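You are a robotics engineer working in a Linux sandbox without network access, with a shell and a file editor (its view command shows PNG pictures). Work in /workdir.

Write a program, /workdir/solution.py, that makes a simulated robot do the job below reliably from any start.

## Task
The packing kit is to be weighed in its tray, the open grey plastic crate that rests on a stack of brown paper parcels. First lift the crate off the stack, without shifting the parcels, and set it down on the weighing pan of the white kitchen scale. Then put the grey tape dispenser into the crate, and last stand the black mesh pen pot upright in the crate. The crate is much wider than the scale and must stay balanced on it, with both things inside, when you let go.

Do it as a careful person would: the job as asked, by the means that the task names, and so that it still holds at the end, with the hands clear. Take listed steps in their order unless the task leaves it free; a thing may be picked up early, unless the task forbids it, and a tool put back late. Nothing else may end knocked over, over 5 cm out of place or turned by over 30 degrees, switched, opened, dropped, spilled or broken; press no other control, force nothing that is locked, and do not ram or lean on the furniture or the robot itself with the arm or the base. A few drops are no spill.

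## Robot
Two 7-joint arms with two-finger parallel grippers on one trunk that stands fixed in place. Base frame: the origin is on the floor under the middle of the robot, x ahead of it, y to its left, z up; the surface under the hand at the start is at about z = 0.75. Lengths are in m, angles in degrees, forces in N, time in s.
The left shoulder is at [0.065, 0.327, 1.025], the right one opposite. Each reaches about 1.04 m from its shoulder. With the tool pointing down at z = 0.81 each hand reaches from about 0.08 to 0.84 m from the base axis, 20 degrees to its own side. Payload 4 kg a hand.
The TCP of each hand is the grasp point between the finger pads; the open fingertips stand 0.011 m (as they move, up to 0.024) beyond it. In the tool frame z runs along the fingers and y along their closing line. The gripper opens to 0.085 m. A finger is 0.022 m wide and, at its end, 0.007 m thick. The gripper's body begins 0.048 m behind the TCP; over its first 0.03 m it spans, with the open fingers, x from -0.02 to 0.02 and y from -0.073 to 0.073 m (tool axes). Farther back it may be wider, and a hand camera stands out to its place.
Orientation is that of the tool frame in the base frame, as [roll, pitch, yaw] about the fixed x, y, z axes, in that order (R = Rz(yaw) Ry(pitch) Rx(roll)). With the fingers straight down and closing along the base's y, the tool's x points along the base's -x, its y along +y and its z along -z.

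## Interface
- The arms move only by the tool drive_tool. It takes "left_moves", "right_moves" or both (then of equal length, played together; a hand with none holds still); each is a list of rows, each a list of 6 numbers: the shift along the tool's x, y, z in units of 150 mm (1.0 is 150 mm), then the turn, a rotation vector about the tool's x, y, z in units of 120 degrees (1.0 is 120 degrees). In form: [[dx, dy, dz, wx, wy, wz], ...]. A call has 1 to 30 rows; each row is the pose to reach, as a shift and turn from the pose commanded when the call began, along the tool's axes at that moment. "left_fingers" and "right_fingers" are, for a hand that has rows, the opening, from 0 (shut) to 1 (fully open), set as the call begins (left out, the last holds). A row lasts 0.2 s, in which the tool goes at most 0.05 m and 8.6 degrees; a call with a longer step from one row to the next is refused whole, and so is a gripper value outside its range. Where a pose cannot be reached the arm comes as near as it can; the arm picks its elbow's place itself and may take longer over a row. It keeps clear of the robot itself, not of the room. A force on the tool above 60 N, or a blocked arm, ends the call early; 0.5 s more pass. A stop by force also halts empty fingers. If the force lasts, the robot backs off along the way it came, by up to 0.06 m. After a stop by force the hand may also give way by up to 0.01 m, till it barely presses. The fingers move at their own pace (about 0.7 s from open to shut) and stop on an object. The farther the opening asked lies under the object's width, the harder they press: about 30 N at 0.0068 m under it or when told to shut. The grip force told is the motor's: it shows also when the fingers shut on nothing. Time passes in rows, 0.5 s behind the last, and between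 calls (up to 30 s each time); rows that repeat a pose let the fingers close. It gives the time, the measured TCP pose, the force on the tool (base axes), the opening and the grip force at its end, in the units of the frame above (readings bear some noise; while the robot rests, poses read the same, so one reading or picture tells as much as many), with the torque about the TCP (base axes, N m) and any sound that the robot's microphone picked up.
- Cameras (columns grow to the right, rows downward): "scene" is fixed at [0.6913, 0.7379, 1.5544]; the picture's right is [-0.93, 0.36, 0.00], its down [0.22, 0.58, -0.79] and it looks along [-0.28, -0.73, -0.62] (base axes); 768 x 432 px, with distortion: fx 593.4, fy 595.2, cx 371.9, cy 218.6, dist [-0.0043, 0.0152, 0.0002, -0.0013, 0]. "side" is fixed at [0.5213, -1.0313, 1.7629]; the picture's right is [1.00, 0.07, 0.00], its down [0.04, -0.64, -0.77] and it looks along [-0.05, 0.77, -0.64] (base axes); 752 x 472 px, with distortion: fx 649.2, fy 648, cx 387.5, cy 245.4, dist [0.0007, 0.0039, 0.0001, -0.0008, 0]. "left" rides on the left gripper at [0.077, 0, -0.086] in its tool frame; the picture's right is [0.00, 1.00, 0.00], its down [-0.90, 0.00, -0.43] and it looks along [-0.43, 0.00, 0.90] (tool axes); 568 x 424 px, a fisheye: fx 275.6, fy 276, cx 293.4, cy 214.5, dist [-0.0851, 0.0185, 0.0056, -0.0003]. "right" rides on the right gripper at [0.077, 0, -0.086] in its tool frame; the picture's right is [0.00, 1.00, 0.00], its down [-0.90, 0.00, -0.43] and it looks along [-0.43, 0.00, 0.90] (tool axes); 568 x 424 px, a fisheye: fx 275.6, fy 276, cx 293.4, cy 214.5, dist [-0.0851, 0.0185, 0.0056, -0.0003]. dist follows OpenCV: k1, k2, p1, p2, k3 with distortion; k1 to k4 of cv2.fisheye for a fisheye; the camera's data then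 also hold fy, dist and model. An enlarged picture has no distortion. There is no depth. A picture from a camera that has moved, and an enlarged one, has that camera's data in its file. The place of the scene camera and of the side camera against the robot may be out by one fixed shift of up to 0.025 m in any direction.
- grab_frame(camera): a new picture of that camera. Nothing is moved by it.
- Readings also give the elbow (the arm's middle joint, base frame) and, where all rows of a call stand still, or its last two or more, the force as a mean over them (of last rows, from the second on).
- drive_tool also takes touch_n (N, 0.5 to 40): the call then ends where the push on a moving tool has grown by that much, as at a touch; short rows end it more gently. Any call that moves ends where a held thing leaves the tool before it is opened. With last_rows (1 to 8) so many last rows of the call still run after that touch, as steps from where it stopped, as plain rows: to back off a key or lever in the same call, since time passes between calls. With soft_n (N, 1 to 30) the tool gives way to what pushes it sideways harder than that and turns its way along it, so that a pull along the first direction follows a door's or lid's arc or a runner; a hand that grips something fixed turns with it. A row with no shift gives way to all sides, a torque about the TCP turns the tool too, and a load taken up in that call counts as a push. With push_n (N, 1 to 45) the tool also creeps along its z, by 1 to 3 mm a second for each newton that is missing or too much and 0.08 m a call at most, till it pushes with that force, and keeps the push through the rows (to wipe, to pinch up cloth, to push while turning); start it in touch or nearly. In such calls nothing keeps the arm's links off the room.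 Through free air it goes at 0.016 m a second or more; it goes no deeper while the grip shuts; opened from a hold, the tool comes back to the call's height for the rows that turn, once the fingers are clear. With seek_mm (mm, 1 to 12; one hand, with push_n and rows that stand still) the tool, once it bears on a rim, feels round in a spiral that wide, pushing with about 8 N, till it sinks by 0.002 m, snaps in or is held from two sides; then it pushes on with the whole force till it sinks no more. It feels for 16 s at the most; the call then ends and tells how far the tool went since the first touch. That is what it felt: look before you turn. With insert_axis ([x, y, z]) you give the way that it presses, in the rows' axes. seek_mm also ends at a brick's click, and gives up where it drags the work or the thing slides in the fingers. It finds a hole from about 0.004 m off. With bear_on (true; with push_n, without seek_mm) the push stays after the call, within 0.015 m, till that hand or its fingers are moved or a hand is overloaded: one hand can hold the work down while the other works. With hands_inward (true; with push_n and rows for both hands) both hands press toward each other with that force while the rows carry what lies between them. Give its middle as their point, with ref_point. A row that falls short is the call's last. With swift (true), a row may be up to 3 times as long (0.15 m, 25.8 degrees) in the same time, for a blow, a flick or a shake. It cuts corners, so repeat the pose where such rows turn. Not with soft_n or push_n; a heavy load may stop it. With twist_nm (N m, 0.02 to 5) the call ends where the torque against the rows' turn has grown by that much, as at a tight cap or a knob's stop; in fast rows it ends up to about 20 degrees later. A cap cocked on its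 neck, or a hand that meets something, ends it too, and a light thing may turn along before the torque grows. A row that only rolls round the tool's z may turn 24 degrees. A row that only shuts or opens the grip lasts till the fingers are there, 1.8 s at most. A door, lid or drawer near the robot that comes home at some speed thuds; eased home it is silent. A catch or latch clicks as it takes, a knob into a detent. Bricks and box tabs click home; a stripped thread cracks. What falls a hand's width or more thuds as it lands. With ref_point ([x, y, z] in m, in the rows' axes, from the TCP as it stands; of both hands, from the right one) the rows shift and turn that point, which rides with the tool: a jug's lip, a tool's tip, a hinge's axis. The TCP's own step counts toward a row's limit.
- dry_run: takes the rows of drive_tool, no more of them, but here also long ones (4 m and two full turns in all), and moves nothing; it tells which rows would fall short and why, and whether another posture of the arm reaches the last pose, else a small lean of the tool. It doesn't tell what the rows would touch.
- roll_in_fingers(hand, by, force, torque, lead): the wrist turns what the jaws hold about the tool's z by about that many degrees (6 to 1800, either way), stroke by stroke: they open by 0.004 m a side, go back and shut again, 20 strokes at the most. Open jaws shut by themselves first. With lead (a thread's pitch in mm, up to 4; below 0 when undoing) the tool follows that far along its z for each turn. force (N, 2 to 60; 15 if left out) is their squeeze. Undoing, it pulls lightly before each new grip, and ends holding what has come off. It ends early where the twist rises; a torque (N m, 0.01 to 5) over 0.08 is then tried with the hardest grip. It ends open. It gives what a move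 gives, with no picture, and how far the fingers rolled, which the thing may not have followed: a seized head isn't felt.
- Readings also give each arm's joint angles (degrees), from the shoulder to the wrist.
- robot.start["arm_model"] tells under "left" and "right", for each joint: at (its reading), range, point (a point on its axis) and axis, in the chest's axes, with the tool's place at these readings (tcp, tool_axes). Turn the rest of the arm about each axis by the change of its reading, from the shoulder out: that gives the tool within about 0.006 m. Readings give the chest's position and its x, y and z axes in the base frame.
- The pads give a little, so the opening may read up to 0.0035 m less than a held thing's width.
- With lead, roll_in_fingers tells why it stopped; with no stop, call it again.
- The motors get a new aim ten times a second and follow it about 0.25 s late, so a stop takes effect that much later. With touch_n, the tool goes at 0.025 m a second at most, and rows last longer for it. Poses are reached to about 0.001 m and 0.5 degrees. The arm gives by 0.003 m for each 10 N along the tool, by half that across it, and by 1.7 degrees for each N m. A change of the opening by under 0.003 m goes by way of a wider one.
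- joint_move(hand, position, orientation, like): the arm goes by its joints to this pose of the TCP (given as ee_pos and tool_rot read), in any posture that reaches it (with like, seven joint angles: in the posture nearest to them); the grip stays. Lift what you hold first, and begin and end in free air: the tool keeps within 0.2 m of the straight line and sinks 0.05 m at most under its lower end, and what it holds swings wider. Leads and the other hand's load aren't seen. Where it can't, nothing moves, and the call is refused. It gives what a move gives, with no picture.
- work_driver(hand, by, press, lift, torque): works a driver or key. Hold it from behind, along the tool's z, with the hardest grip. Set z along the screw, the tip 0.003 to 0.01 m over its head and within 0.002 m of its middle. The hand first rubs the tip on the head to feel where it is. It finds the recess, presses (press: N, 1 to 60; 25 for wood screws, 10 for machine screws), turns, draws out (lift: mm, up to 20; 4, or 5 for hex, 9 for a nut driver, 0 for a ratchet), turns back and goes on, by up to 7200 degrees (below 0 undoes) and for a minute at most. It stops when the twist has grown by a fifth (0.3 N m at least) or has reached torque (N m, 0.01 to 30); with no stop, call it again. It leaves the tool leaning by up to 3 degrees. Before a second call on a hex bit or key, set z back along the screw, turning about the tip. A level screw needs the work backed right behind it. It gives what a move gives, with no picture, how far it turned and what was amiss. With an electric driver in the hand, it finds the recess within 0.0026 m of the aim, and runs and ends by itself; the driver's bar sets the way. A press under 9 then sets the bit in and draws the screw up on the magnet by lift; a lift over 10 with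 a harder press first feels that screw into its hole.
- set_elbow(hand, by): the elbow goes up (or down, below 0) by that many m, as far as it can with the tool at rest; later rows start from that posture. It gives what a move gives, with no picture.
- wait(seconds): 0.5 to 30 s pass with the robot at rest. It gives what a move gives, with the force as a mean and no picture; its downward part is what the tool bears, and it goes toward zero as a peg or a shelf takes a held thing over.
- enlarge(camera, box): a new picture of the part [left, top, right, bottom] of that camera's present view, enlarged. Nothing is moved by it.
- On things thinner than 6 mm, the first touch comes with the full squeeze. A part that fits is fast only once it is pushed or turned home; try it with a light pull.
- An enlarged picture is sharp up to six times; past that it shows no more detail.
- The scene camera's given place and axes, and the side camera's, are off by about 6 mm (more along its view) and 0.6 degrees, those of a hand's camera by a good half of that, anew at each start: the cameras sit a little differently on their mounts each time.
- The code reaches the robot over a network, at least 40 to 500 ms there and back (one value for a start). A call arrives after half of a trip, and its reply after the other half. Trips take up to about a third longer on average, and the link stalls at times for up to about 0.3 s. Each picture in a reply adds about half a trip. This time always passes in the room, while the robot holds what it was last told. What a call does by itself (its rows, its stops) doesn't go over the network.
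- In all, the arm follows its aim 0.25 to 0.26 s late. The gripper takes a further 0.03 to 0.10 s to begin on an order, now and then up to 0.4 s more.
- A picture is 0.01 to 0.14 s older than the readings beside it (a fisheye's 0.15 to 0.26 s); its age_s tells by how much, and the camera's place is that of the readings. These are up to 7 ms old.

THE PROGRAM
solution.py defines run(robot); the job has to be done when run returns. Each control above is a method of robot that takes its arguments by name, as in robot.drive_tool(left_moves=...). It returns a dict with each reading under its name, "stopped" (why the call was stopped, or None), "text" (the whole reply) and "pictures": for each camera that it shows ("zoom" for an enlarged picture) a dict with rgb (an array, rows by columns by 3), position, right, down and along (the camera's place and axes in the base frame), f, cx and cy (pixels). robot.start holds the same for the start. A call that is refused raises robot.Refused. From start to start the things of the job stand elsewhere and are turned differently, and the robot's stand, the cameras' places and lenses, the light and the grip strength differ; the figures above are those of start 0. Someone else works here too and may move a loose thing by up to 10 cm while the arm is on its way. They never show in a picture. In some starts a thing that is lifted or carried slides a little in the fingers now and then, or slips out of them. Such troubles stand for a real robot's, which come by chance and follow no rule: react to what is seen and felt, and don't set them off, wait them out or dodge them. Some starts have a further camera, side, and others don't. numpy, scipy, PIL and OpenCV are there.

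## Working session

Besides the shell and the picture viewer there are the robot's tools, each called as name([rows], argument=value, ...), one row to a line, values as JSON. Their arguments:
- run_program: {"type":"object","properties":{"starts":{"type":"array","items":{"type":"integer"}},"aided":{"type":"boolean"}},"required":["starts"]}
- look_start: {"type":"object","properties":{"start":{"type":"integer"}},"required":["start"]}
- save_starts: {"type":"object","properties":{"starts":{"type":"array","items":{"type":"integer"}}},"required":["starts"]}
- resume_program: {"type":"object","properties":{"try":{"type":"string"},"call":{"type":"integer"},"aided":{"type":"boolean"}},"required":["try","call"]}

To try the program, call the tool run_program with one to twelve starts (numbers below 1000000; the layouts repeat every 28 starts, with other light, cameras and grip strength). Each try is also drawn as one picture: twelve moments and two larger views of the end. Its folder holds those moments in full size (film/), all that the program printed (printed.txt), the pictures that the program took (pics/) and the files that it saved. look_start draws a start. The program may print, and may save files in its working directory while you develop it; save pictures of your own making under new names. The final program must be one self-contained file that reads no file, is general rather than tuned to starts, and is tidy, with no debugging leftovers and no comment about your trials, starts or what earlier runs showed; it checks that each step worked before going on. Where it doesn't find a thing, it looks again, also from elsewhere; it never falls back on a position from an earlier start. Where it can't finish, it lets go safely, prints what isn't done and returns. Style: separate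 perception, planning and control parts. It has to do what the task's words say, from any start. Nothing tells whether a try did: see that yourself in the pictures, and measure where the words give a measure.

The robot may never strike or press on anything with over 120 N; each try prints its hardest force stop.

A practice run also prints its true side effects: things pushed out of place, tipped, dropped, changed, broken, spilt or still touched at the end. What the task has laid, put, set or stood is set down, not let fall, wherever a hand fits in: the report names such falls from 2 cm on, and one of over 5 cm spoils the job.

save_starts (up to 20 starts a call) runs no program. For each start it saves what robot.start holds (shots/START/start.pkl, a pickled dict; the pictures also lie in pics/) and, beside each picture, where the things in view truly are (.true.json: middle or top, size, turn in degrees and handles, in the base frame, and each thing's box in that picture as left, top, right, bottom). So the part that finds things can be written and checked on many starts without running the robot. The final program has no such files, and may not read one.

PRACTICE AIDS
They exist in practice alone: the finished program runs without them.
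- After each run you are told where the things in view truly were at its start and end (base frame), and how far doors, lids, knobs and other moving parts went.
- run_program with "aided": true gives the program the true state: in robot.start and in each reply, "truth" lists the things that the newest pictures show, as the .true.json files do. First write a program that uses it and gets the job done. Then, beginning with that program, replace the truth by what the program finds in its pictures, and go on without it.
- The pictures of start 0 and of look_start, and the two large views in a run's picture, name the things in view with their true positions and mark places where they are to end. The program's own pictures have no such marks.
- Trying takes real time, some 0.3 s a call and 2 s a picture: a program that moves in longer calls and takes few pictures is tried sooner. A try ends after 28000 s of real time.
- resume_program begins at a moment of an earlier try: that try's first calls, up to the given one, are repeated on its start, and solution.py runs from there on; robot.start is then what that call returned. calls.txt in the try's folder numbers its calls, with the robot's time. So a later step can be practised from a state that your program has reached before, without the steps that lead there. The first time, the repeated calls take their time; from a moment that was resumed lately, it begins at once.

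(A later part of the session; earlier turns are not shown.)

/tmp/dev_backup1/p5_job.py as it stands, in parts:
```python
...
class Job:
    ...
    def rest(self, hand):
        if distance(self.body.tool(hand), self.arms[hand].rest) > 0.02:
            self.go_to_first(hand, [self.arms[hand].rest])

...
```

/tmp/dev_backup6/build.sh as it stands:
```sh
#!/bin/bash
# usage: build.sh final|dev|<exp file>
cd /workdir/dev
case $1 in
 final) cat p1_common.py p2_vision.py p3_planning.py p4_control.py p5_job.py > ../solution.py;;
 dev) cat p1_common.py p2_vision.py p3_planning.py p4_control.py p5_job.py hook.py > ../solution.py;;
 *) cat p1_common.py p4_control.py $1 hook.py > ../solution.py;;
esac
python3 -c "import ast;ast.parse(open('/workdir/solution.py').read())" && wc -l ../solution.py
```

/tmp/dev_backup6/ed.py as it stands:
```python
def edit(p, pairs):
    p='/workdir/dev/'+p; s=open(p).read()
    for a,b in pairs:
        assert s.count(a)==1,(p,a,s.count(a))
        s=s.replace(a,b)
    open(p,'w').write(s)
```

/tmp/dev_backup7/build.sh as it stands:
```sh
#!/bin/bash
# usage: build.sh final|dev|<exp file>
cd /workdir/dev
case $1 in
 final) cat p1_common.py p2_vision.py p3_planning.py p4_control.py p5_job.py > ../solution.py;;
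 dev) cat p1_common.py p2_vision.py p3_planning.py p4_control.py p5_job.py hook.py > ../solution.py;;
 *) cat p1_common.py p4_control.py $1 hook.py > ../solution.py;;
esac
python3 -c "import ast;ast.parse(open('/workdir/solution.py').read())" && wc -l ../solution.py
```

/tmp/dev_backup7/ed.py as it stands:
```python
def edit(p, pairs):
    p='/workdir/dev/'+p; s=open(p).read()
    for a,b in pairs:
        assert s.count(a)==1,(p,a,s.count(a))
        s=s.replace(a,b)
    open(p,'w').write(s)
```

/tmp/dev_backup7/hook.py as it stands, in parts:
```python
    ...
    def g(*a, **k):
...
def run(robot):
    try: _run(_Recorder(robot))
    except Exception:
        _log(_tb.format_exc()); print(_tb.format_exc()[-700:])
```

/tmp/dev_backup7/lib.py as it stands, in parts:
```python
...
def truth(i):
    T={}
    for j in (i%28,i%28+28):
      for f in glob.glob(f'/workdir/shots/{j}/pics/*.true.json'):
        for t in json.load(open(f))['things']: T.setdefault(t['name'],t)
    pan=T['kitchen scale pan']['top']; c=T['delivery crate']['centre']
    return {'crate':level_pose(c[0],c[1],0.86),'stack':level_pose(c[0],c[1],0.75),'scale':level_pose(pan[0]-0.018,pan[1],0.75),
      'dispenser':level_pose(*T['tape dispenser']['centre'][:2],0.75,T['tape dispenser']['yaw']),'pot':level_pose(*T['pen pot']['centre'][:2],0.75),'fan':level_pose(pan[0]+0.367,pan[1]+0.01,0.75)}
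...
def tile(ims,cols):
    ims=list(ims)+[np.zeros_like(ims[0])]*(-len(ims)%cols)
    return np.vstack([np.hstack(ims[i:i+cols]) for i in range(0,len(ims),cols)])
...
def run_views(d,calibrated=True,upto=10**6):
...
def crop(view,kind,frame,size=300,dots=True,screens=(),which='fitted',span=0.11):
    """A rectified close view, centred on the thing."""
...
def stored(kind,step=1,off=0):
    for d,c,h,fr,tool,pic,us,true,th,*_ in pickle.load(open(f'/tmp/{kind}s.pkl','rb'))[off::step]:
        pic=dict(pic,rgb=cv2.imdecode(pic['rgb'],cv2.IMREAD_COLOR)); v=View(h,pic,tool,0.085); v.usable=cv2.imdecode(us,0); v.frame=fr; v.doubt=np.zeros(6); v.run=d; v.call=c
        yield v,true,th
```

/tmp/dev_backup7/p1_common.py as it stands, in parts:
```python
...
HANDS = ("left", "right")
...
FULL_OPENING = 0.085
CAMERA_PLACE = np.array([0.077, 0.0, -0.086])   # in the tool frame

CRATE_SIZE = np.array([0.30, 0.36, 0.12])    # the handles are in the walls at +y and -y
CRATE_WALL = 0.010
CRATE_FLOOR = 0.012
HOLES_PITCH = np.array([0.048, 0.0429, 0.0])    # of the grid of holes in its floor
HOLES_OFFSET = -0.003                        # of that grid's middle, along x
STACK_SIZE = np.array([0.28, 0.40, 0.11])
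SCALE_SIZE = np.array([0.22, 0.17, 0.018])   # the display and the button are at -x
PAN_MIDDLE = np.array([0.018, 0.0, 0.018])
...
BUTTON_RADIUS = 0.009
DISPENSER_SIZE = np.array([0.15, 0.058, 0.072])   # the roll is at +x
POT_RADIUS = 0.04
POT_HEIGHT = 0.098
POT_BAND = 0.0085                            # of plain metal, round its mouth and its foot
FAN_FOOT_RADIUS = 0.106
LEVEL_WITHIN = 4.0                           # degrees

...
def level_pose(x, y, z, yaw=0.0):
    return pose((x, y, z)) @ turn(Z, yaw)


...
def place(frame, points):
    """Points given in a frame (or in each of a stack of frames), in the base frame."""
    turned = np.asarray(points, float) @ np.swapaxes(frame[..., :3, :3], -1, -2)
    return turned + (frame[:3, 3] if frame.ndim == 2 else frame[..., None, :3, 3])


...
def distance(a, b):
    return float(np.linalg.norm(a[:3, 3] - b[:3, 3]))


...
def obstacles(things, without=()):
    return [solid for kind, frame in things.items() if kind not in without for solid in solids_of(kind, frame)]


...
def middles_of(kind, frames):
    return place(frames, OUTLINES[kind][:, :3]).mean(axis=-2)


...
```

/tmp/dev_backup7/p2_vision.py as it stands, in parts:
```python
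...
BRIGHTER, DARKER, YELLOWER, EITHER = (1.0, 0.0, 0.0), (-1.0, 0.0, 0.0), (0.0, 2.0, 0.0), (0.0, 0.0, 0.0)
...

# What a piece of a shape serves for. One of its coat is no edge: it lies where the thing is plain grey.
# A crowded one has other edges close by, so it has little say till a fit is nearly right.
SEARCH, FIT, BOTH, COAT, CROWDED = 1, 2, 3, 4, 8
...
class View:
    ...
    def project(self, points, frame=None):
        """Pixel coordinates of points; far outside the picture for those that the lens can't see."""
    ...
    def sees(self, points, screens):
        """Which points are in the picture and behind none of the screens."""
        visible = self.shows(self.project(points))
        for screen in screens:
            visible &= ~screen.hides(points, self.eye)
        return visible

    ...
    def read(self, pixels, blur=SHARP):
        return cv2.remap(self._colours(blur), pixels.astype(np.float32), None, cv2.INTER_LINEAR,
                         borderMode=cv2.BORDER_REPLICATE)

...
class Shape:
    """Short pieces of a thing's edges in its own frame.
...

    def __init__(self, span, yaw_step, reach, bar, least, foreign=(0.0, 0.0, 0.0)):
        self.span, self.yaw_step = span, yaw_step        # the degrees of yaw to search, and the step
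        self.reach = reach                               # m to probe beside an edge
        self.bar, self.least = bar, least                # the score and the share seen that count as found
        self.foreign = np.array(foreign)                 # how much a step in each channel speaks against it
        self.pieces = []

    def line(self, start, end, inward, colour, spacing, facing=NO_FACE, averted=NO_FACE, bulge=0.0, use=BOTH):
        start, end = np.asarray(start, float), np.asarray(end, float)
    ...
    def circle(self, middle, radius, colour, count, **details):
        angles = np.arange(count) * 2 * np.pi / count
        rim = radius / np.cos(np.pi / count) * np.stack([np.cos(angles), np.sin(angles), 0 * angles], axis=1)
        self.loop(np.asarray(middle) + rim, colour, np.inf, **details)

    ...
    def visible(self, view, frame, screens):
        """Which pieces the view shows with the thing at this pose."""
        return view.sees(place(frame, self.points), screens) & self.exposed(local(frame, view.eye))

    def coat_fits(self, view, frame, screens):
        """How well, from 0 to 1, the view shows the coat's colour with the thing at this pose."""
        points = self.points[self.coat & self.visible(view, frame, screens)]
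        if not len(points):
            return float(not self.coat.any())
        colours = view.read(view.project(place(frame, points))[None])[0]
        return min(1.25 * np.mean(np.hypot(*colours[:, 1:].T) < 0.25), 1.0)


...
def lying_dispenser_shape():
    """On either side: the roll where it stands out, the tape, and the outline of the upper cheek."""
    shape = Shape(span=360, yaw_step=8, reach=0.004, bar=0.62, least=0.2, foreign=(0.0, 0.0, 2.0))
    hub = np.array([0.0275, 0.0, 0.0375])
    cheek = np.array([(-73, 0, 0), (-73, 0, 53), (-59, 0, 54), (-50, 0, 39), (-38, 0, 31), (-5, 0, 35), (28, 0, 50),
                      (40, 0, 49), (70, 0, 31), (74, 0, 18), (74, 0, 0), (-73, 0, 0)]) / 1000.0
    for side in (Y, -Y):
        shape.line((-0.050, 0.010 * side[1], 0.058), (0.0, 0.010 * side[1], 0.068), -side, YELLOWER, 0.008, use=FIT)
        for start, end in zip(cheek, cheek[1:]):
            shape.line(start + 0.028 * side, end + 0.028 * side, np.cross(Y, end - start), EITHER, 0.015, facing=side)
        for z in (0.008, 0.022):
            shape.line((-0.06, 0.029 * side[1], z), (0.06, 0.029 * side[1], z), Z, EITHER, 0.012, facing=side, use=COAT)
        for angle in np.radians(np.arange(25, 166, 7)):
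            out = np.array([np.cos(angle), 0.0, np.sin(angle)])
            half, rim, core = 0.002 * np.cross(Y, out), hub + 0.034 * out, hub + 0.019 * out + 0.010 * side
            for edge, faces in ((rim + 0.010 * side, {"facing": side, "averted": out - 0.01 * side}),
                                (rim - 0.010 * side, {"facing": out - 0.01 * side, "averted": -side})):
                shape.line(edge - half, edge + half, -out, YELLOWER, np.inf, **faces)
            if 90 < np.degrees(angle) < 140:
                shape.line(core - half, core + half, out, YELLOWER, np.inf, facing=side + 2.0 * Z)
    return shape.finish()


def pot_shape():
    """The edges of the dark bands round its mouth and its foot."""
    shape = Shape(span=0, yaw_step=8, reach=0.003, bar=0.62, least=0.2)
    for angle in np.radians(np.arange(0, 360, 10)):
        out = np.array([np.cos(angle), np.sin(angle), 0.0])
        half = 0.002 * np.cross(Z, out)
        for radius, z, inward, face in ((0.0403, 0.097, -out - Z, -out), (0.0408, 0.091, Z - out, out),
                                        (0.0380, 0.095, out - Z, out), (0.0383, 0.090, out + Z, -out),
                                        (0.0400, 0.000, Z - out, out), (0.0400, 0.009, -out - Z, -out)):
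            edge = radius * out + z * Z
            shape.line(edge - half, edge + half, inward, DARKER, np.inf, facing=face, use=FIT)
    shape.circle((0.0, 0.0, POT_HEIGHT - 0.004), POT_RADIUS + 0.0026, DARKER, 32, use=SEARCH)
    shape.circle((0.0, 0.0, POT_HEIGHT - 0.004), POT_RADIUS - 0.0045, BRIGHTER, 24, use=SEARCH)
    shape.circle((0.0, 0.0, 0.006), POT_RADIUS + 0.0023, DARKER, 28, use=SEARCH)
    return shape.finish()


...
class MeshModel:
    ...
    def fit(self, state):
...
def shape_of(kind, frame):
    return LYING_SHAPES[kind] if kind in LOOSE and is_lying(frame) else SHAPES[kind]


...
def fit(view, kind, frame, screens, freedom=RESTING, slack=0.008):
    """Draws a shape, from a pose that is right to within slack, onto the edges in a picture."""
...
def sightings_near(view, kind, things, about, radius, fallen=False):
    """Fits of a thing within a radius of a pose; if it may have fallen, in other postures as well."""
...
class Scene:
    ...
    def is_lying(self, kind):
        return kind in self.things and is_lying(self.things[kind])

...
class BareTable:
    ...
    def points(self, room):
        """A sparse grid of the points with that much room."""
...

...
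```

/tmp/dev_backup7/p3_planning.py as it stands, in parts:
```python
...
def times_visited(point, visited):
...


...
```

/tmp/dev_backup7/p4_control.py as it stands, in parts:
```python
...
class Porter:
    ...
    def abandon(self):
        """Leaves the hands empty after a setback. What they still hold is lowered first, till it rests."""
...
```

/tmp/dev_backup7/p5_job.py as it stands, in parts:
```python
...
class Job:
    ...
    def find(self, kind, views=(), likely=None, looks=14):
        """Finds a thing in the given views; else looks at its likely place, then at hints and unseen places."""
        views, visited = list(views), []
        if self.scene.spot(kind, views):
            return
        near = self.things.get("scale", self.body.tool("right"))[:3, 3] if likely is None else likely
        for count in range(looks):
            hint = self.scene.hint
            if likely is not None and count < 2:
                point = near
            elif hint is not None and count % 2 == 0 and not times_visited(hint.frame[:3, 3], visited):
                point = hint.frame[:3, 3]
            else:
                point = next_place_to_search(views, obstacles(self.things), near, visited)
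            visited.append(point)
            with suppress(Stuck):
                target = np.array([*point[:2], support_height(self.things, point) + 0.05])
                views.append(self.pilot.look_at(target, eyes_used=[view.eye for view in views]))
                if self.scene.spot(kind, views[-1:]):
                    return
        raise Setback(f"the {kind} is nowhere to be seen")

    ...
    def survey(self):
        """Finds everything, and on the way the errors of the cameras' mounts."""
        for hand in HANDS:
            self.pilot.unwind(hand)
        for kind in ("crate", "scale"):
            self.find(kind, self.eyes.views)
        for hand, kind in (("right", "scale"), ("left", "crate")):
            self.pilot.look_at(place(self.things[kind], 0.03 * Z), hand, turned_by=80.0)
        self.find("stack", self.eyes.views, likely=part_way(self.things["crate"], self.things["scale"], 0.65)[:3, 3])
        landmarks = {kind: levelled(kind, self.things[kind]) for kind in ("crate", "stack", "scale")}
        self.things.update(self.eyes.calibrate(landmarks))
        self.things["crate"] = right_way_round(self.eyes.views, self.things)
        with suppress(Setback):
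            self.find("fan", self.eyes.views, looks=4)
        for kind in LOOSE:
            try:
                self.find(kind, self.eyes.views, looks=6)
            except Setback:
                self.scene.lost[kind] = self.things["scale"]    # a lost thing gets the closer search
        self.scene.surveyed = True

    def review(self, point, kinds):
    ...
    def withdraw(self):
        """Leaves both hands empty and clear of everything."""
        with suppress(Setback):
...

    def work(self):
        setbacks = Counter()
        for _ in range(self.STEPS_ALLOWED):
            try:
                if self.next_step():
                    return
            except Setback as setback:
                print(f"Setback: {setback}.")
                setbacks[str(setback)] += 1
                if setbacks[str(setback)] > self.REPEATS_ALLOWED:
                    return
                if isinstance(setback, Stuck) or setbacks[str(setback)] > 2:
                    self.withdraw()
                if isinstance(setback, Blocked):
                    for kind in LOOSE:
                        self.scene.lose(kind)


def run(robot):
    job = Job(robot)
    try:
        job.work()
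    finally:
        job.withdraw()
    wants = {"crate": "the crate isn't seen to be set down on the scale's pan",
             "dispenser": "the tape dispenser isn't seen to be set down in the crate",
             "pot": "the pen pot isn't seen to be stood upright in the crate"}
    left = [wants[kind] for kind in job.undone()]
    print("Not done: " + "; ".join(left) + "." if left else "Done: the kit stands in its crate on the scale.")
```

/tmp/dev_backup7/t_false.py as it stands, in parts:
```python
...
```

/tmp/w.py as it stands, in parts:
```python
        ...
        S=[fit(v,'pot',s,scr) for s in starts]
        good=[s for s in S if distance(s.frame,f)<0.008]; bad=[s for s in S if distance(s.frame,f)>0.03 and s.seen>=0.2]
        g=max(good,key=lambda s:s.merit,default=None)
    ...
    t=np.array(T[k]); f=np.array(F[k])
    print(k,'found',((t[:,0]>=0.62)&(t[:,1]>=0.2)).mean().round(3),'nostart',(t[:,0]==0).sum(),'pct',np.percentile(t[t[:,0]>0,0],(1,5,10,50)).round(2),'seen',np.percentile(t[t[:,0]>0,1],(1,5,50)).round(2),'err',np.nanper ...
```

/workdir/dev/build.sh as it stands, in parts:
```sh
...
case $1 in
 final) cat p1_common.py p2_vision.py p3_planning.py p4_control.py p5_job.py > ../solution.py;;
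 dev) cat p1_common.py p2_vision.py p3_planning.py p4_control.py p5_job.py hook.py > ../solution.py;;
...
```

```bash
cd /workdir/dev; sed -i "s/^V={k:build.*/V={k:build(*k) for k in [(0,0),(0.3,0.14)]}/; s/s.seen>=0.2\]/s.seen>=0.17]/; s/t\[:,1\]>=0.2)/t[:,1]>=0.17)/" /tmp/w.py
(nohup python3 /tmp/w.py 2 > /tmp/w0.txt 2>&1 &) ; (nohup python3 /tmp/w.py 3 > /tmp/w1.txt 2>&1 &) ; sleep 280; cat /tmp/w0.txt /tmp/w1.txt; cat hook.py
```

```text
120 167.8524990081787
(0, 0) found 0.917 nostart 0 pct [0.55 0.6  0.63 0.74] seen [0.23 0.25 0.32] err [1.2 2.8] false [0.63 0.59 0.56 0.46 0.45]
(0.3, 0.14) found 0.983 nostart 0 pct [0.63 0.67 0.69 0.8 ] seen [0.18 0.22 0.29] err [1.2 2.8] false [0.64 0.6  0.57 0.47 0.46]
119 166.9229381084442
(0, 0) found 0.857 nostart 0 pct [0.52 0.56 0.61 0.73] seen [0.21 0.24 0.31] err [1.2 2.7] false [0.63 0.6  0.57 0.53 0.47]
(0.3, 0.14) found 0.966 nostart 0 pct [0.59 0.64 0.68 0.78] seen [0.19 0.2  0.28] err [1.1 2.5] false [0.68 0.61 0.58 0.53 0.47]


# ---- development only ----
import pickle as _pickle, time as _time, traceback as _tb
_state = {'n': 0, 't': 0.0, 'depth': 0, 'truth': {}}
def _log(*a):
    with open('log.txt', 'a') as f: print(f"[{_state['n']:3d} {_state['t']:6.1f}]" + ' ' * _state['depth'], *a, file=f)
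def _fmt(x):
    if isinstance(x, np.ndarray) and x.shape == (4, 4): return f"({x[0,3]:.4f},{x[1,3]:.4f},{x[2,3]:.4f} y{yaw_of(x):.1f} t{tilt_of(x):.1f})"
    if isinstance(x, Sighting): return f"<{x.kind} {_fmt(x.frame)} {x.score:.2f}/{x.seen:.2f}>"
    if isinstance(x, View): return f"<view {x.hand} {getattr(x,'call','')}>"
    if isinstance(x, (float, np.floating)): return f"{x:.4f}"
    if isinstance(x, (str, bool, int, np.bool_)) or x is None: return str(x)
    if isinstance(x, Arm): return x.hand
    if isinstance(x, Hold): return x.kind + ('-girth' if x is BY_THE_GIRTH else '')
    return '.'
def _trace(owner, name):
    f = getattr(owner, name) if owner else globals()[name]
    def g(*a, **k):
        args = ' '.join(s for s in map(_fmt, a) if s != '.')
        quiet = name in ('track', 'recognise', 'can_follow', 'plan_berth', 'is_in_the_way', 'spot', 'confirm', 'weigh', 'is_still_there', 'right_way_round')
        if not quiet: _log(name, args)
        if name == 'calibrate': _state['cal'] = 1
        _state['depth'] += 1; t = _time.process_time()
        try: r = f(*a, **k)
        except Exception as e:
            _state['depth'] -= 1; _log(name, args if quiet else '', 'RAISED', repr(e)); raise
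        _state['depth'] -= 1; t = _time.process_time() - t
        if quiet and not (name == 'can_follow' and r) and not (name == 'track' and _state.get('cal')): _log(name, args, '->', _fmt(r), f"{t:.1f}s" if t > 1 else '')
        if name in ('survey', 'inspect'): _log('THINGS', {k: _fmt(v) for k, v in a[0].things.items()})
        if name == 'calibrate': _state['cal'] = 0; _log('MOUNTS', {h: (np.round(m[:3,3]*1000,1).tolist(), np.round(Rotation.from_matrix(m[:3,:3]).as_rotvec(degrees=True),2).tolist()) for h, m in a[0].mounts.items()})
        if name == 'look': r.call = _state['n']
        return r
    if owner: setattr(owner, name, g)
    else: globals()[name] = g
for _c, _ns in ((Job, 'find survey inspect look_into_crate move_crate carry_crate set_aside pack transfer withdraw'), (Scene, 'spot confirm'), (Pilot, 'rest look_at'),
                (Porter, 'take grip retake_crate bring_crate bring_thing lower set_down let_go'), (Body, 'change_posture weigh')):
    for _n in _ns.split(): _trace(_c, _n)
for _n in 'track recognise plan_berth is_in_the_way is_still_there right_way_round'.split(): _trace(None, _n)
_trace(Body, 'can_follow'); _trace(Eyes, 'calibrate'); _trace(Eyes, 'look')
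class _Recorder:
    def __init__(s, robot):
        s._r = robot; s.Refused = robot.Refused; s.start = robot.start; s._f = open('record.pkl', 'wb'); s._put('start', {}, robot.start)
    def _put(s, name, args, rep):
        if isinstance(rep, dict):
            _state['t'] = rep.get('time_s', _state['t'])
            if rep.get('stopped') or 'heard' in rep['text']: _log('!', (rep.get('stopped') or '')[:90], [l for l in rep['text'].splitlines() if 'heard' in l])
            if name == 'dry_run' and 'fall short' in rep['text']: _log('!', rep['text'][:300].replace('\n', ' '))
            for t in rep.get('truth') or []:
                if t['name'] in ('delivery crate', 'tape dispenser', 'pen pot', 'kitchen scale pan'):
                    v = (t.get('centre') or t.get('top'), t.get('yaw'), t.get('tilt'))
                    if _state['truth'].get(t['name']) != v and name in ('start', 'grab_frame'): _log('   TRUE', t['name'], *v); _state['truth'][t['name']] = v
            if rep.get('pictures'):
                rep = dict(rep); rep['pictures'] = {k: dict(v, rgb=cv2.imencode('.png', v['rgb'])[1]) for k, v in rep['pictures'].items() if name in ('grab_frame', 'enlarge') or (name == 'start' and k in HANDS)}
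        _pickle.dump((name, args, rep), s._f); s._f.flush()
    def __getattr__(s, name):
        def call(**a):
            _state['n'] += 1
            try: rep = getattr(s._r, name)(**a)
            except s.Refused as e:
                s._put(name, a, 'REFUSED ' + str(e)); _log('! REFUSED', e); raise
            s._put(name, a, rep); return rep
        return call
_run = run
def run(robot):
    try: _run(_Recorder(robot))
    except Exception:
        _log(_tb.format_exc()); print(_tb.format_exc()[-700:])
```

```bash
cd /workdir/dev; python3 - <<'EOF'
exec(open('ed.py').read())
edit('p2_vision.py',[('''    """The edges of the dark bands round its mouth and its foot."""
    shape = Shape(span=0, yaw_step=8, reach=0.003, bar=0.62, least=0.2)''','''    """The edges of the dark bands round its mouth and its foot. Seen edge-on, the upper band merges with the floor."""
    shape = Shape(span=0, yaw_step=8, reach=0.003, bar=0.62, least=0.17)'''),
('''        for radius, z, inward, face in ((0.0403, 0.097, -out - Z, -out), (0.0408, 0.091, Z - out, out),
                                        (0.0380, 0.095, out - Z, out), (0.0383, 0.090, out + Z, -out),''',
'''        near, far = out - 0.3 * Z, -out - 0.14 * Z
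        for radius, z, inward, face in ((0.0403, 0.097, -out - Z, -out), (0.0408, 0.091, Z - out, near),
                                        (0.0380, 0.095, out - Z, near), (0.0383, 0.090, out + Z, far),''')])
EOF
cat > /tmp/w2.py <<'EOF'
import sys; sys.path.insert(0,'/workdir/dev')
from lib import *
cv2.setNumThreads(1)
out=[]
for n,(v,f,th) in enumerate(stored('pot',4,int(sys.argv[1]))):
    about=level_pose(*(v.eye+0.15*v.frame[:3,2]))
    S=list(sightings_near(v,'pot',th,about,0.5))
    bad=[s for s in S if distance(s.frame,f)>0.03 and s.seen>=0.17 and s.score>0.55]
    good=[s for s in S if distance(s.frame,f)<0.008]
    if bad:
        s=max(bad,key=lambda s:s.score); im=crop(v,'pot',s.frame,300,span=0.13); g=max(good,key=lambda s:s.merit,default=None)
        print(v.run,v.call,round(s.score,2),round(s.seen,2),s.frame[:3,3].round(3),f[:3,3].round(3),g and (round(g.score,2),round(g.seen,2)),flush=True)
        cv2.putText(im,f"{v.run[9:]}/{v.call} {s.score:.2f}/{s.seen:.2f}",(4,14),0,0.5,(255,0,0),2); out.append(im)
cv2.imwrite(f'/tmp/false{sys.argv[1]}.png',tile(out,4))
EOF
(python3 /tmp/w2.py 2 > /tmp/w0.txt 2>&1 & python3 /tmp/w2.py 3 > /tmp/w1.txt 2>&1; wait); cat /tmp/w0.txt /tmp/w1.txt; python3 -c "
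import cv2,numpy as np
cv2.imwrite('/workdir/dev/f_pot.png',np.vstack([cv2.imread('/tmp/false2.png'),cv2.imread('/tmp/false3.png')]))"
```

```text
028_start3 193 0.64 0.2 [ 0.808 -0.332  0.75 ] [0.542 0.051 0.78 ] (np.float64(0.74), np.float64(0.25))
034_start116 15 0.57 0.28 [ 0.737 -0.324  0.75 ] [0.673 0.058 0.75 ] (np.float64(0.78), np.float64(0.34))
035_start138 80 0.6 0.18 [ 0.749 -0.341  0.75 ] [0.546 0.031 0.78 ] (np.float64(0.67), np.float64(0.22))
025_start12 125 0.58 0.18 [ 0.744 -0.388  0.75 ] [ 0.542 -0.01   0.78 ] (np.float64(0.71), np.float64(0.24))
027_start17 204 0.68 0.21 [ 0.871 -0.393  0.75 ] [ 0.593 -0.008  0.78 ] (np.float64(0.68), np.float64(0.23))
028_start7 128 0.61 0.19 [ 0.858 -0.44   0.75 ] [ 0.594 -0.066  0.78 ] (np.float64(0.73), np.float64(0.25))
```

View /workdir/dev/f_pot.png

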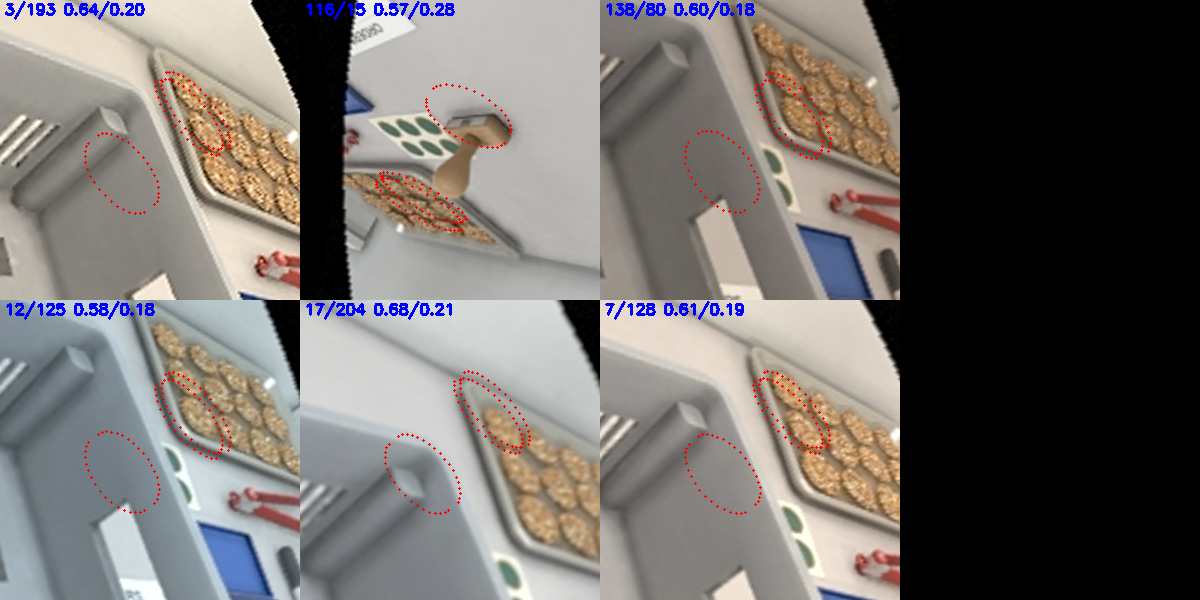

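```bash
cd /workdir/dev; cat > /tmp/w3.py <<'EOF'
import sys; sys.path.insert(0,'/workdir/dev')
from lib import *
cv2.setNumThreads(1)
ang=np.radians(np.arange(0,360,10)); ring=np.stack([0.0392*np.cos(ang),0.0392*np.sin(ang),0*ang+0.094],1)
def hues(v,f,scr):
    p=place(f,ring); ok=v.sees(p,scr)
    if not ok.any(): return None
    c=v.read(v.project(p[ok])[None])[0]; h=np.hypot(*c[:,1:].T)
    return np.mean(h<0.25),np.median(h),np.percentile(h,80),np.median(c[:,0])
R=[]
false={('028_start3',193):(0.808,-0.332),('034_start116',15):(0.737,-0.324),('035_start138',80):(0.749,-0.341),('025_start12',125):(0.744,-0.388),('027_start17',204):(0.871,-0.393),('028_start7',128):(0.858,-0.44)}
for v,f,th in stored('pot'):
    scr=obstacles(th); s=fit(v,'pot',f,scr); r=hues(v,s.frame,scr)
    if r: R.append((*r,v.run,v.call))
    if (v.run,v.call) in false: print('false',np.round(hues(v,level_pose(*false[v.run,v.call],0.75),scr),2))
A=np.array([r[:4] for r in R]); print(np.percentile(A,(0,1,5,50,95,99,100),axis=0).round(2))
for r in sorted(R)[:12]: print(np.round(r[:4],2),r[4:])
EOF
python3 /tmp/w3.py
```

```text
false [0.67 0.11 0.37 4.54]
false [0.69 0.06 0.43 4.81]
false [0.19 0.6  0.8  4.67]
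false [0.33 0.54 0.71 4.63]
false [0.   0.55 0.61 4.43]
false [0.25 0.27 0.61 4.35]
[[0.69 0.01 0.02 3.62]
 [0.86 0.01 0.02 3.77]
 [1.   0.02 0.02 3.93]
 [1.   0.07 0.08 4.23]
 [1.   0.15 0.17 4.48]
 [1.   0.22 0.23 4.6 ]
 [1.   0.24 0.25 4.81]]
[0.69 0.24 0.25 4.08] ('035_start129', 83)
[0.78 0.23 0.25 4.09] ('027_start3', 83)
[0.81 0.23 0.25 4.15] ('035_start138', 6)
[0.83 0.11 0.18 4.  ] ('034_start118', 68)
[0.86 0.16 0.2  4.1 ] ('028_start13', 112)
[0.86 0.18 0.2  4.03] ('028_start13', 109)
[0.88 0.23 0.24 4.02] ('035_start129', 86)
[0.89 0.21 0.23 4.34] ('027_start3', 78)
[0.93 0.15 0.19 4.15] ('034_start120', 69)
[0.93 0.23 0.25 4.1 ] ('035_start129', 96)
[0.94 0.08 0.1  4.1 ] ('035_start130', 0)
[0.96 0.05 0.17 4.51] ('035_start136', 0)
```

```bash
cd /workdir/dev; python3 - <<'EOF'
exec(open('ed.py').read())
edit('p2_vision.py',[('''    shape.circle((0.0, 0.0, 0.006), POT_RADIUS + 0.0023, DARKER, 28, use=SEARCH)
''','''    shape.circle((0.0, 0.0, 0.006), POT_RADIUS + 0.0023, DARKER, 28, use=SEARCH)
    shape.circle((0.0, 0.0, POT_HEIGHT - 0.004), POT_RADIUS - 0.0008, EITHER, 24, use=COAT)
'''),("np.hypot(*colours[:, 1:].T) < 0.25","np.hypot(*colours[:, 1:].T) < 0.32"),
("it lies where the thing is plain grey.","it lies where the thing is grey or black.")])
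EOF
(python3 /tmp/w2.py 2 > /tmp/w0.txt 2>&1 & python3 /tmp/w2.py 3 > /tmp/w1.txt 2>&1; wait); cat /tmp/w0.txt /tmp/w1.txt; ls ../runs | tail -60 | tr '\n' ' '; cat t_lying.py
```

```text
Traceback (most recent call last):
  File "/tmp/w2.py", line 14, in <module>
    cv2.imwrite(f'/tmp/false{sys.argv[1]}.png',tile(out,4))
                                               ~~~~^^^^^^^
  File "/workdir/dev/lib.py", line 34, in tile
    ims=list(ims)+[np.zeros_like(ims[0])]*(-len(ims)%cols)
                                 ~~~^^^
IndexError: list index out of range
027_start17 204 0.56 0.18 [ 0.871 -0.393  0.75 ] [ 0.593 -0.008  0.78 ] (np.float64(0.68), np.float64(0.23))
023_start20 023_start24 023_start25 023_start9 024_start11 024_start16 024_start9 025_start12 025_start19 025_start23 025_start4 025_start8 026_start14 026_start17 026_start21 026_start3 026_start5 027_start17 027_start3 028_start13 028_start3 028_start7 029_start13 029_start5 030_start13 030_start16 031_start13 031_start5 032_start13 032_start2 033_start112 033_start113 033_start114 033_start115 033_start116 033_start117 033_start118 033_start119 034_start116 034_start118 034_start120 034_start121 034_start122 034_start123 034_start124 034_start125 034_start126 034_start127 035_start128 035_start129 035_start130 035_start131 035_start132 035_start133 035_start134 035_start135 035_start136 035_start137 035_start138 035_start139 exec(open('/workdir/dev/lib.py').read())
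d,kind,a,b=sys.argv[1],sys.argv[2],int(sys.argv[3]),int(sys.argv[4])
name={'pot':'pen pot','dispenser':'tape dispenser'}[kind]; ims=[]; c=None
for v in run_views(d,upto=b):
    if name in v.truth: c=v.truth[name]
    if v.call<a: continue
    T={**truth(int(d.split('start')[1])),**v.known}; T.pop(kind,None)
    t=time.time(); S=list(sightings_near(v,kind,T,level_pose(*(v.eye+0.15*v.frame[:3,2])),0.5,True))
    S=[s for s in S if s.seen>=shape_of(kind,s.frame).least]
    off=lambda s: np.linalg.norm(middles_of(kind,s.frame)-c['centre'])
    g=max([s for s in S if off(s)<0.02],key=lambda s:s.merit,default=None); w=max([s for s in S if off(s)>=0.02],key=lambda s:s.score,default=None)
    f=lambda s: s and f"{s.score:.2f}/{s.seen:.2f} t{tilt_of(s.frame):.0f} off {off(s)*1000:.0f}"
    print(v.call,'tilt',c['tilt'],'dist',round(np.linalg.norm(v.eye-c['centre']),2),'in view',bool(v.sees(np.array([c['centre']]),obstacles(T))[0]),'| good',f(g),'| bad',f(w),f"{time.time()-t:.0f}s")
    if g: ims.append(crop(v,kind,g.frame,300,span=0.09))
if ims: cv2.imwrite("/workdir/dev/s1.png",tile(ims[:10],5))
```

```bash
cd /workdir/dev; (nohup python3 t_false.py dispenser 027_start17:60:250:3 028_start7:40:200:3 > /tmp/fd.txt 2>&1 &); python3 - <<'EOF'
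exec(open('ed.py').read())
edit('p5_job.py',[("and not times_visited(hint.frame[:3, 3], visited):","and times_visited(hint.frame[:3, 3], visited) < 2:")])
EOF
awk 'length>120 {print FILENAME": "FNR": "length}' p?_*.py
cat p?_*.py > /tmp/all.py; python3 - <<'EOF'
import ast,re,collections
src=open('/tmp/all.py').read(); t=ast.parse(src)
words=collections.Counter(re.findall(r'[A-Za-z_]\w*',src))
names=set()
for n in ast.walk(t):
    if isinstance(n,(ast.FunctionDef,ast.ClassDef)): names.add(n.name)
    if isinstance(n,ast.Name) and isinstance(n.ctx,ast.Store): names.add(n.id)
    if isinstance(n,ast.Attribute) and isinstance(n.ctx,ast.Store): names.add(n.attr)
    if isinstance(n,ast.alias): names.add(n.asname or n.name)
print('once:',[n for n in names if words[n]<2])
# attributes stored but never loaded
st={n.attr for n in ast.walk(t) if isinstance(n,ast.Attribute) and isinstance(n.ctx,ast.Store)}
ld={n.attr for n in ast.walk(t) if isinstance(n,ast.Attribute) and isinstance(n.ctx,ast.Load)}
print('attr never read',st-ld)
for f in ast.walk(t):
    if isinstance(f,ast.FunctionDef):
        loads={n.id for n in ast.walk(f) if isinstance(n,ast.Name) and isinstance(n.ctx,ast.Load)}
        stores={n.id for n in ast.walk(f) if isinstance(n,ast.Name) and isinstance(n.ctx,ast.Store)}|{a.arg for a in f.args.args}
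        u=stores-loads-{'_','self'}
        if u: print(f.name,u)
EOF
```

```text
once: []
attr never read set()
```

```bash
cd /workdir/dev; python3 - <<'EOF'
exec(open('ed.py').read())
edit('p5_job.py',[('''        with suppress(Setback):
            self.porter.abandon()
        for hand in HANDS:
            with suppress(Setback):
                self.pilot.rest(hand)

    def work(self):
        setbacks = Counter()
''','''        with suppress(Exception):
            self.porter.abandon()
        for hand in HANDS:
            with suppress(Exception):
                self.pilot.rest(hand)

    def work(self):
        """Goes on till all is done or there is no headway. An unforeseen fault is met like a setback."""
        setbacks = Counter()
'''),
('''            except Setback as setback:
                print(f"Setback: {setback}.")
''','''            except Exception as setback:
                print(f"Setback: {setback}.")
'''),
('''                if isinstance(setback, Stuck) or setbacks[str(setback)] > 2:
''','''                if isinstance(setback, Stuck) or not isinstance(setback, Setback) or setbacks[str(setback)] > 2:
'''),
('''    try:
        job.work()
    finally:
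        job.withdraw()
''','''    job.work()
    job.withdraw()
''')])
edit('p1_common.py',[('''CAMERA_PLACE = np.array([0.077, 0.0, -0.086])   # in the tool frame

CRATE_SIZE = np.array([0.30, 0.36, 0.12])    # the handles are in the walls at +y and -y
''','''CAMERA_PLACE = np.array([0.077, 0.0, -0.086])       # in the tool frame

CRATE_SIZE = np.array([0.30, 0.36, 0.12])           # the handles are in the walls at +y and -y
'''),
('''HOLES_PITCH = np.array([0.048, 0.0429, 0.0])    # of the grid of holes in its floor
HOLES_OFFSET = -0.003                        # of that grid's middle, along x
''','''HOLES_PITCH = np.array([0.048, 0.0429, 0.0])        # of the grid of holes in its floor
HOLES_OFFSET = -0.003                               # of that grid's middle, along x
'''),
('SCALE_SIZE = np.array([0.22, 0.17, 0.018])   # the','SCALE_SIZE = np.array([0.22, 0.17, 0.018])          # the'),
('DISPENSER_SIZE = np.array([0.15, 0.058, 0.072])   # the','DISPENSER_SIZE = np.array([0.15, 0.058, 0.072])     # the'),
('POT_BAND = 0.0085                            # of','POT_BAND = 0.0085                                   # of'),
('LEVEL_WITHIN = 4.0                           # degrees','LEVEL_WITHIN = 4.0                                  # degrees')])
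import glob
for f in sorted(glob.glob('p?_*.py')):
    for i,l in enumerate(open(f),1):
        if len(l.rstrip('\n'))>120: print(f,i,len(l))
EOF
sed -n 18,45p p1_common.py; tail -32 p5_job.py; sleep 200; cat /tmp/fd.txt
```

```text
# ======================================================================================
# Dimensions (m) and geometry
# ======================================================================================

HANDS = ("left", "right")
OTHER = {"left": "right", "right": "left"}
LOOSE = ("dispenser", "pot")
TABLE_Z = 0.75
FULL_OPENING = 0.085
CAMERA_PLACE = np.array([0.077, 0.0, -0.086])       # in the tool frame

CRATE_SIZE = np.array([0.30, 0.36, 0.12])           # the handles are in the walls at +y and -y
CRATE_WALL = 0.010
CRATE_FLOOR = 0.012
HOLES_PITCH = np.array([0.048, 0.0429, 0.0])        # of the grid of holes in its floor
HOLES_OFFSET = -0.003                               # of that grid's middle, along x
STACK_SIZE = np.array([0.28, 0.40, 0.11])
SCALE_SIZE = np.array([0.22, 0.17, 0.018])          # the display and the button are at -x
PAN_MIDDLE = np.array([0.018, 0.0, 0.018])
PAN_SIZE = np.array([0.14, 0.146])
BUTTON_MIDDLE = np.array([-0.086, -0.055, 0.021])
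BUTTON_RADIUS = 0.009
DISPENSER_SIZE = np.array([0.15, 0.058, 0.072])     # the roll is at +x
POT_RADIUS = 0.04
POT_HEIGHT = 0.098
POT_BAND = 0.0085                                   # of plain metal, round its mouth and its foot
FAN_FOOT_RADIUS = 0.106
LEVEL_WITHIN = 4.0                                  # degrees
        for hand in HANDS:
            with suppress(Exception):
                self.pilot.rest(hand)

    def work(self):
        """Goes on till all is done or there is no headway. An unforeseen fault is met like a setback."""
        setbacks = Counter()
        for _ in range(self.STEPS_ALLOWED):
            try:
                if self.next_step():
                    return
            except Exception as setback:
                print(f"Setback: {setback}.")
                setbacks[str(setback)] += 1
                if setbacks[str(setback)] > self.REPEATS_ALLOWED:
                    return
                if isinstance(setback, Stuck) or not isinstance(setback, Setback) or setbacks[str(setback)] > 2:
                    self.withdraw()
                if isinstance(setback, Blocked):
                    for kind in LOOSE:
                        self.scene.lose(kind)


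def run(robot):
    job = Job(robot)
    job.work()
    job.withdraw()
    wants = {"crate": "the crate isn't seen to be set down on the scale's pan",
             "dispenser": "the tape dispenser isn't seen to be set down in the crate",
             "pot": "the pen pot isn't seen to be stood upright in the crate"}
    left = [wants[kind] for kind in job.undone()]
    print("Not done: " + "; ".join(left) + "." if left else "Done: the kit stands in its crate on the scale.")
[0.68, 0.63, 0.42, 0.38]
```

View /workdir/dev/f_dispenser.png

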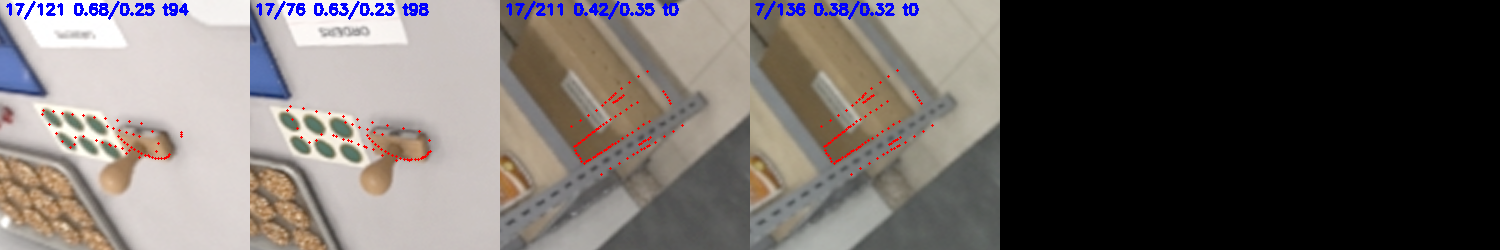

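```bash
cd /workdir/dev; cat > /tmp/w4.py <<'EOF'
import sys; sys.path.insert(0,'/workdir/dev')
from lib import *
kind='dispenser'
for v in run_views('027_start17',upto=125):
    if v.call in (76,121):
        T={**truth(17),**v.known}; T.pop(kind,None)
        S=[s for s in sightings_near(v,kind,T,level_pose(*(v.eye+0.15*v.frame[:3,2])),0.5,True) if is_lying(s.frame)]
        s=max(S,key=lambda s:s.score); sh=shape_of(kind,s.frame)
        p=sh.points[sh.coat&sh.visible(v,s.frame,obstacles(T))]; c=v.read(v.project(place(s.frame,p))[None])[0]
        print(v.call,round(s.score,2),round(s.seen,2),s.frame[:3,3].round(3),'dist',round(distance(s.frame,v.frame),2),np.sort(np.hypot(*c[:,1:].T)).round(2),c[:,0].round(1))
EOF
python3 /tmp/w4.py
```

```text
76 0.63 0.23 [ 0.673 -0.325  0.783] dist 0.44 [0.08 0.08 0.09 0.11 0.13 0.13 0.13 0.16 0.18 0.18 0.19 0.21 0.21 0.23
 0.27 0.28 0.49 0.54 0.54 0.58] [5.4 4.9 5.5 4.5 4.9 5.3 5.1 4.9 4.3 4.9 4.6 4.4 5.4 4.4 4.6 5.2 4.9 4.7
 4.5 4.8]
121 0.68 0.25 [ 0.678 -0.322  0.775] dist 0.62 [0.08 0.09 0.09 0.09 0.11 0.12 0.12 0.13 0.13 0.13 0.13 0.13 0.15 0.15
 0.17 0.18 0.2  0.44 0.49 0.51] [4.7 5.2 4.6 4.9 5.  4.6 5.3 5.3 5.  4.8 5.4 5.5 5.2 5.5 5.3 5.1 5.5 5.
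 4.9 4.8]
```

```bash
cd /workdir/dev; grep -l "TRUE tape dispenser.* \(8[0-9]\|9[0-9]\)\(\.[0-9]*\)\?$" ../runs/*/log.txt; cat > /tmp/w5.py <<'EOF'
import sys; sys.path.insert(0,'/workdir/dev')
from lib import *
kind='dispenser'; name='tape dispenser'
for d in sys.argv[1:]:
  n=0
  for v in run_views(d):
    c=v.truth.get(name)
    if not c or not c['tilt'] or not 75<c['tilt']<105: continue
    T={**truth(int(d.split('start')[1])),**v.known}; T.pop(kind,None)
    S=[s for s in sightings_near(v,kind,T,level_pose(*c['centre']),0.1,True) if is_lying(s.frame) and np.linalg.norm(middles_of(kind,s.frame)-c['centre'])<0.02]
    if not S: print(d,v.call,'none',round(np.linalg.norm(v.eye-c['centre']),2)); continue
    s=max(S,key=lambda s:s.merit); sh=shape_of(kind,s.frame)
    p=sh.points[sh.coat&sh.visible(v,s.frame,obstacles(T))]
    if not len(p): continue
    col=v.read(v.project(place(s.frame,p))[None])[0]
    print(d,v.call,f'{s.score:.2f}/{s.seen:.2f}','dist',round(distance(s.frame,v.frame),2),len(p),'hue',np.percentile(np.hypot(*col[:,1:].T),(50,80)).round(2),'dev',np.percentile(np.abs(col[:,0]-np.median(col[:,0])),(50,80)).round(2),flush=True)
    n+=1
    if n>=6: break
EOF
R=$(grep -l "TRUE tape dispenser.* \(8[0-9]\|9[0-9]\)\(\.[0-9]*\)\?$" ../runs/*/log.txt | cut -d/ -f3); timeout 500 python3 /tmp/w5.py $R
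```

```text
../runs/014_start3/log.txt
../runs/014_start6/log.txt
../runs/028_start3/log.txt
../runs/031_start13/log.txt
014_start3 56 0.72/0.30 dist 0.34 20 hue [0.14 0.14] dev [0.02 0.04]
014_start3 59 0.83/0.34 dist 0.46 20 hue [0.14 0.14] dev [0.03 0.06]
014_start3 63 none 0.48
014_start3 66 none 0.51
014_start3 72 0.69/0.28 dist 0.42 20 hue [0.12 0.13] dev [0.04 0.06]
014_start3 75 0.80/0.33 dist 0.52 20 hue [0.12 0.12] dev [0.01 0.02]
014_start3 81 none 0.77
014_start3 86 0.72/0.11 dist 0.53 9 hue [0.12 0.13] dev [0.02 0.02]
014_start3 89 0.74/0.27 dist 0.57 20 hue [0.12 0.12] dev [0.01 0.03]
014_start6 77 0.73/0.30 dist 0.38 20 hue [0.04 0.05] dev [0.02 0.03]
014_start6 81 0.62/0.25 dist 0.38 20 hue [0.04 0.04] dev [0.01 0.03]
014_start6 84 none 0.4
014_start6 90 none 0.46
014_start6 95 none 0.56
014_start6 98 0.67/0.27 dist 0.39 20 hue [0.04 0.05] dev [0.01 0.02]
014_start6 102 0.73/0.30 dist 0.38 20 hue [0.04 0.05] dev [0.02 0.04]
014_start6 105 0.70/0.17 dist 0.51 6 hue [0.06 0.07] dev [0.01 0.01]
014_start6 108 0.54/0.20 dist 0.59 20 hue [0.05 0.08] dev [0.04 0.07]
028_start3 59 0.00/0.00 dist 0.44 2 hue [0.13 0.13] dev [0. 0.]
028_start3 62 0.00/0.00 dist 0.44 1 hue [0.12 0.12] dev [0. 0.]
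028_start3 65 0.73/0.26 dist 0.34 19 hue [0.13 0.14] dev [0.1  0.15]
028_start3 68 0.81/0.33 dist 0.3 20 hue [0.14 0.14] dev [0.06 0.12]
028_start3 71 0.80/0.33 dist 0.41 20 hue [0.14 0.14] dev [0.04 0.05]
028_start3 77 0.53/0.12 dist 0.52 7 hue [0.12 0.12] dev [0.01 0.01]
031_start13 24 0.77/0.31 dist 0.32 20 hue [0.1 0.1] dev [0.11 0.18]
031_start13 28 none 1.06
031_start13 29 none 0.74
031_start13 32 none 1.05
031_start13 35 none 0.73
031_start13 37 none 0.55
031_start13 39 none 0.41
031_start13 55 0.43/0.16 dist 0.53 20 hue [0.1 0.1] dev [0.   0.01]
031_start13 58 none 0.55
031_start13 61 0.71/0.29 dist 0.37 20 hue [0.1 0.1] dev [0.09 0.19]
031_start13 64 0.77/0.31 dist 0.19 20 hue [0.1 0.1] dev [0.09 0.14]
```

```bash
cd /workdir/dev; python3 - <<'EOF'
exec(open('ed.py').read())
edit('p2_vision.py',[('''bar, least, foreign=(0.0, 0.0, 0.0)):''','''bar, least, foreign=(0.0, 0.0, 0.0), mottle=np.inf):'''),
('''        self.pieces = []

''','''        self.mottle = mottle                             # how much its coat's brightness may vary
        self.pieces = []

'''),
('''        colours = view.read(view.project(place(frame, points))[None])[0]
        return min(1.25 * np.mean(np.hypot(*colours[:, 1:].T) < 0.32), 1.0)
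''','''        brightness, *hues = view.read(view.project(place(frame, points))[None])[0].T
        plain = (np.hypot(*hues) < 0.32) & (np.abs(brightness - np.median(brightness)) < self.mottle)
        return min(1.25 * plain.mean(), 1.0)
'''),
("bar=0.62, least=0.2, foreign=(0.0, 0.0, 2.0))","bar=0.62, least=0.2, foreign=(0.0, 0.0, 2.0), mottle=0.25)")])
EOF
(python3 /tmp/w4.py > /tmp/w0.txt 2>&1 & python3 /tmp/w5.py 028_start3 031_start13 > /tmp/w1.txt 2>&1; wait); cut -c1-70 /tmp/w0.txt; grep -v none /tmp/w1.txt
./build.sh dev
```

```text
76 0.5 0.16 [ 0.443 -0.333  0.768] dist 0.39 [0.01 0.01 0.01 0.01 0.01
 0.02 0.02 0.03 0.11 0.27 0.3 ] [4.4 4.5 4.5 4.8 5.  4.7 4.8 4.7 4.4 4
 4.4 5. ]
121 0.48 0.17 [ 0.665 -0.299  0.775] dist 0.59 [0.04 0.06 0.06 0.07 0.
 0.17 0.18 0.24 0.36 0.46 0.53] [5.3 5.4 5.4 5.4 5.5 5.4 5.3 4.9 4.7 5
 4.9 5. ]
028_start3 59 0.00/0.00 dist 0.44 2 hue [0.13 0.13] dev [0. 0.]
028_start3 62 0.00/0.00 dist 0.44 1 hue [0.12 0.12] dev [0. 0.]
028_start3 65 0.73/0.26 dist 0.34 19 hue [0.13 0.14] dev [0.1  0.15]
028_start3 68 0.81/0.33 dist 0.3 20 hue [0.14 0.14] dev [0.06 0.12]
028_start3 71 0.80/0.33 dist 0.41 20 hue [0.14 0.14] dev [0.04 0.05]
028_start3 77 0.53/0.12 dist 0.52 7 hue [0.12 0.12] dev [0.01 0.01]
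031_start13 24 0.77/0.31 dist 0.32 20 hue [0.1 0.1] dev [0.11 0.18]
031_start13 55 0.43/0.16 dist 0.53 20 hue [0.1 0.1] dev [0.   0.01]
031_start13 61 0.71/0.29 dist 0.37 20 hue [0.1 0.1] dev [0.09 0.19]
031_start13 64 0.77/0.31 dist 0.19 20 hue [0.1 0.1] dev [0.09 0.14]
2302 ../solution.py
```

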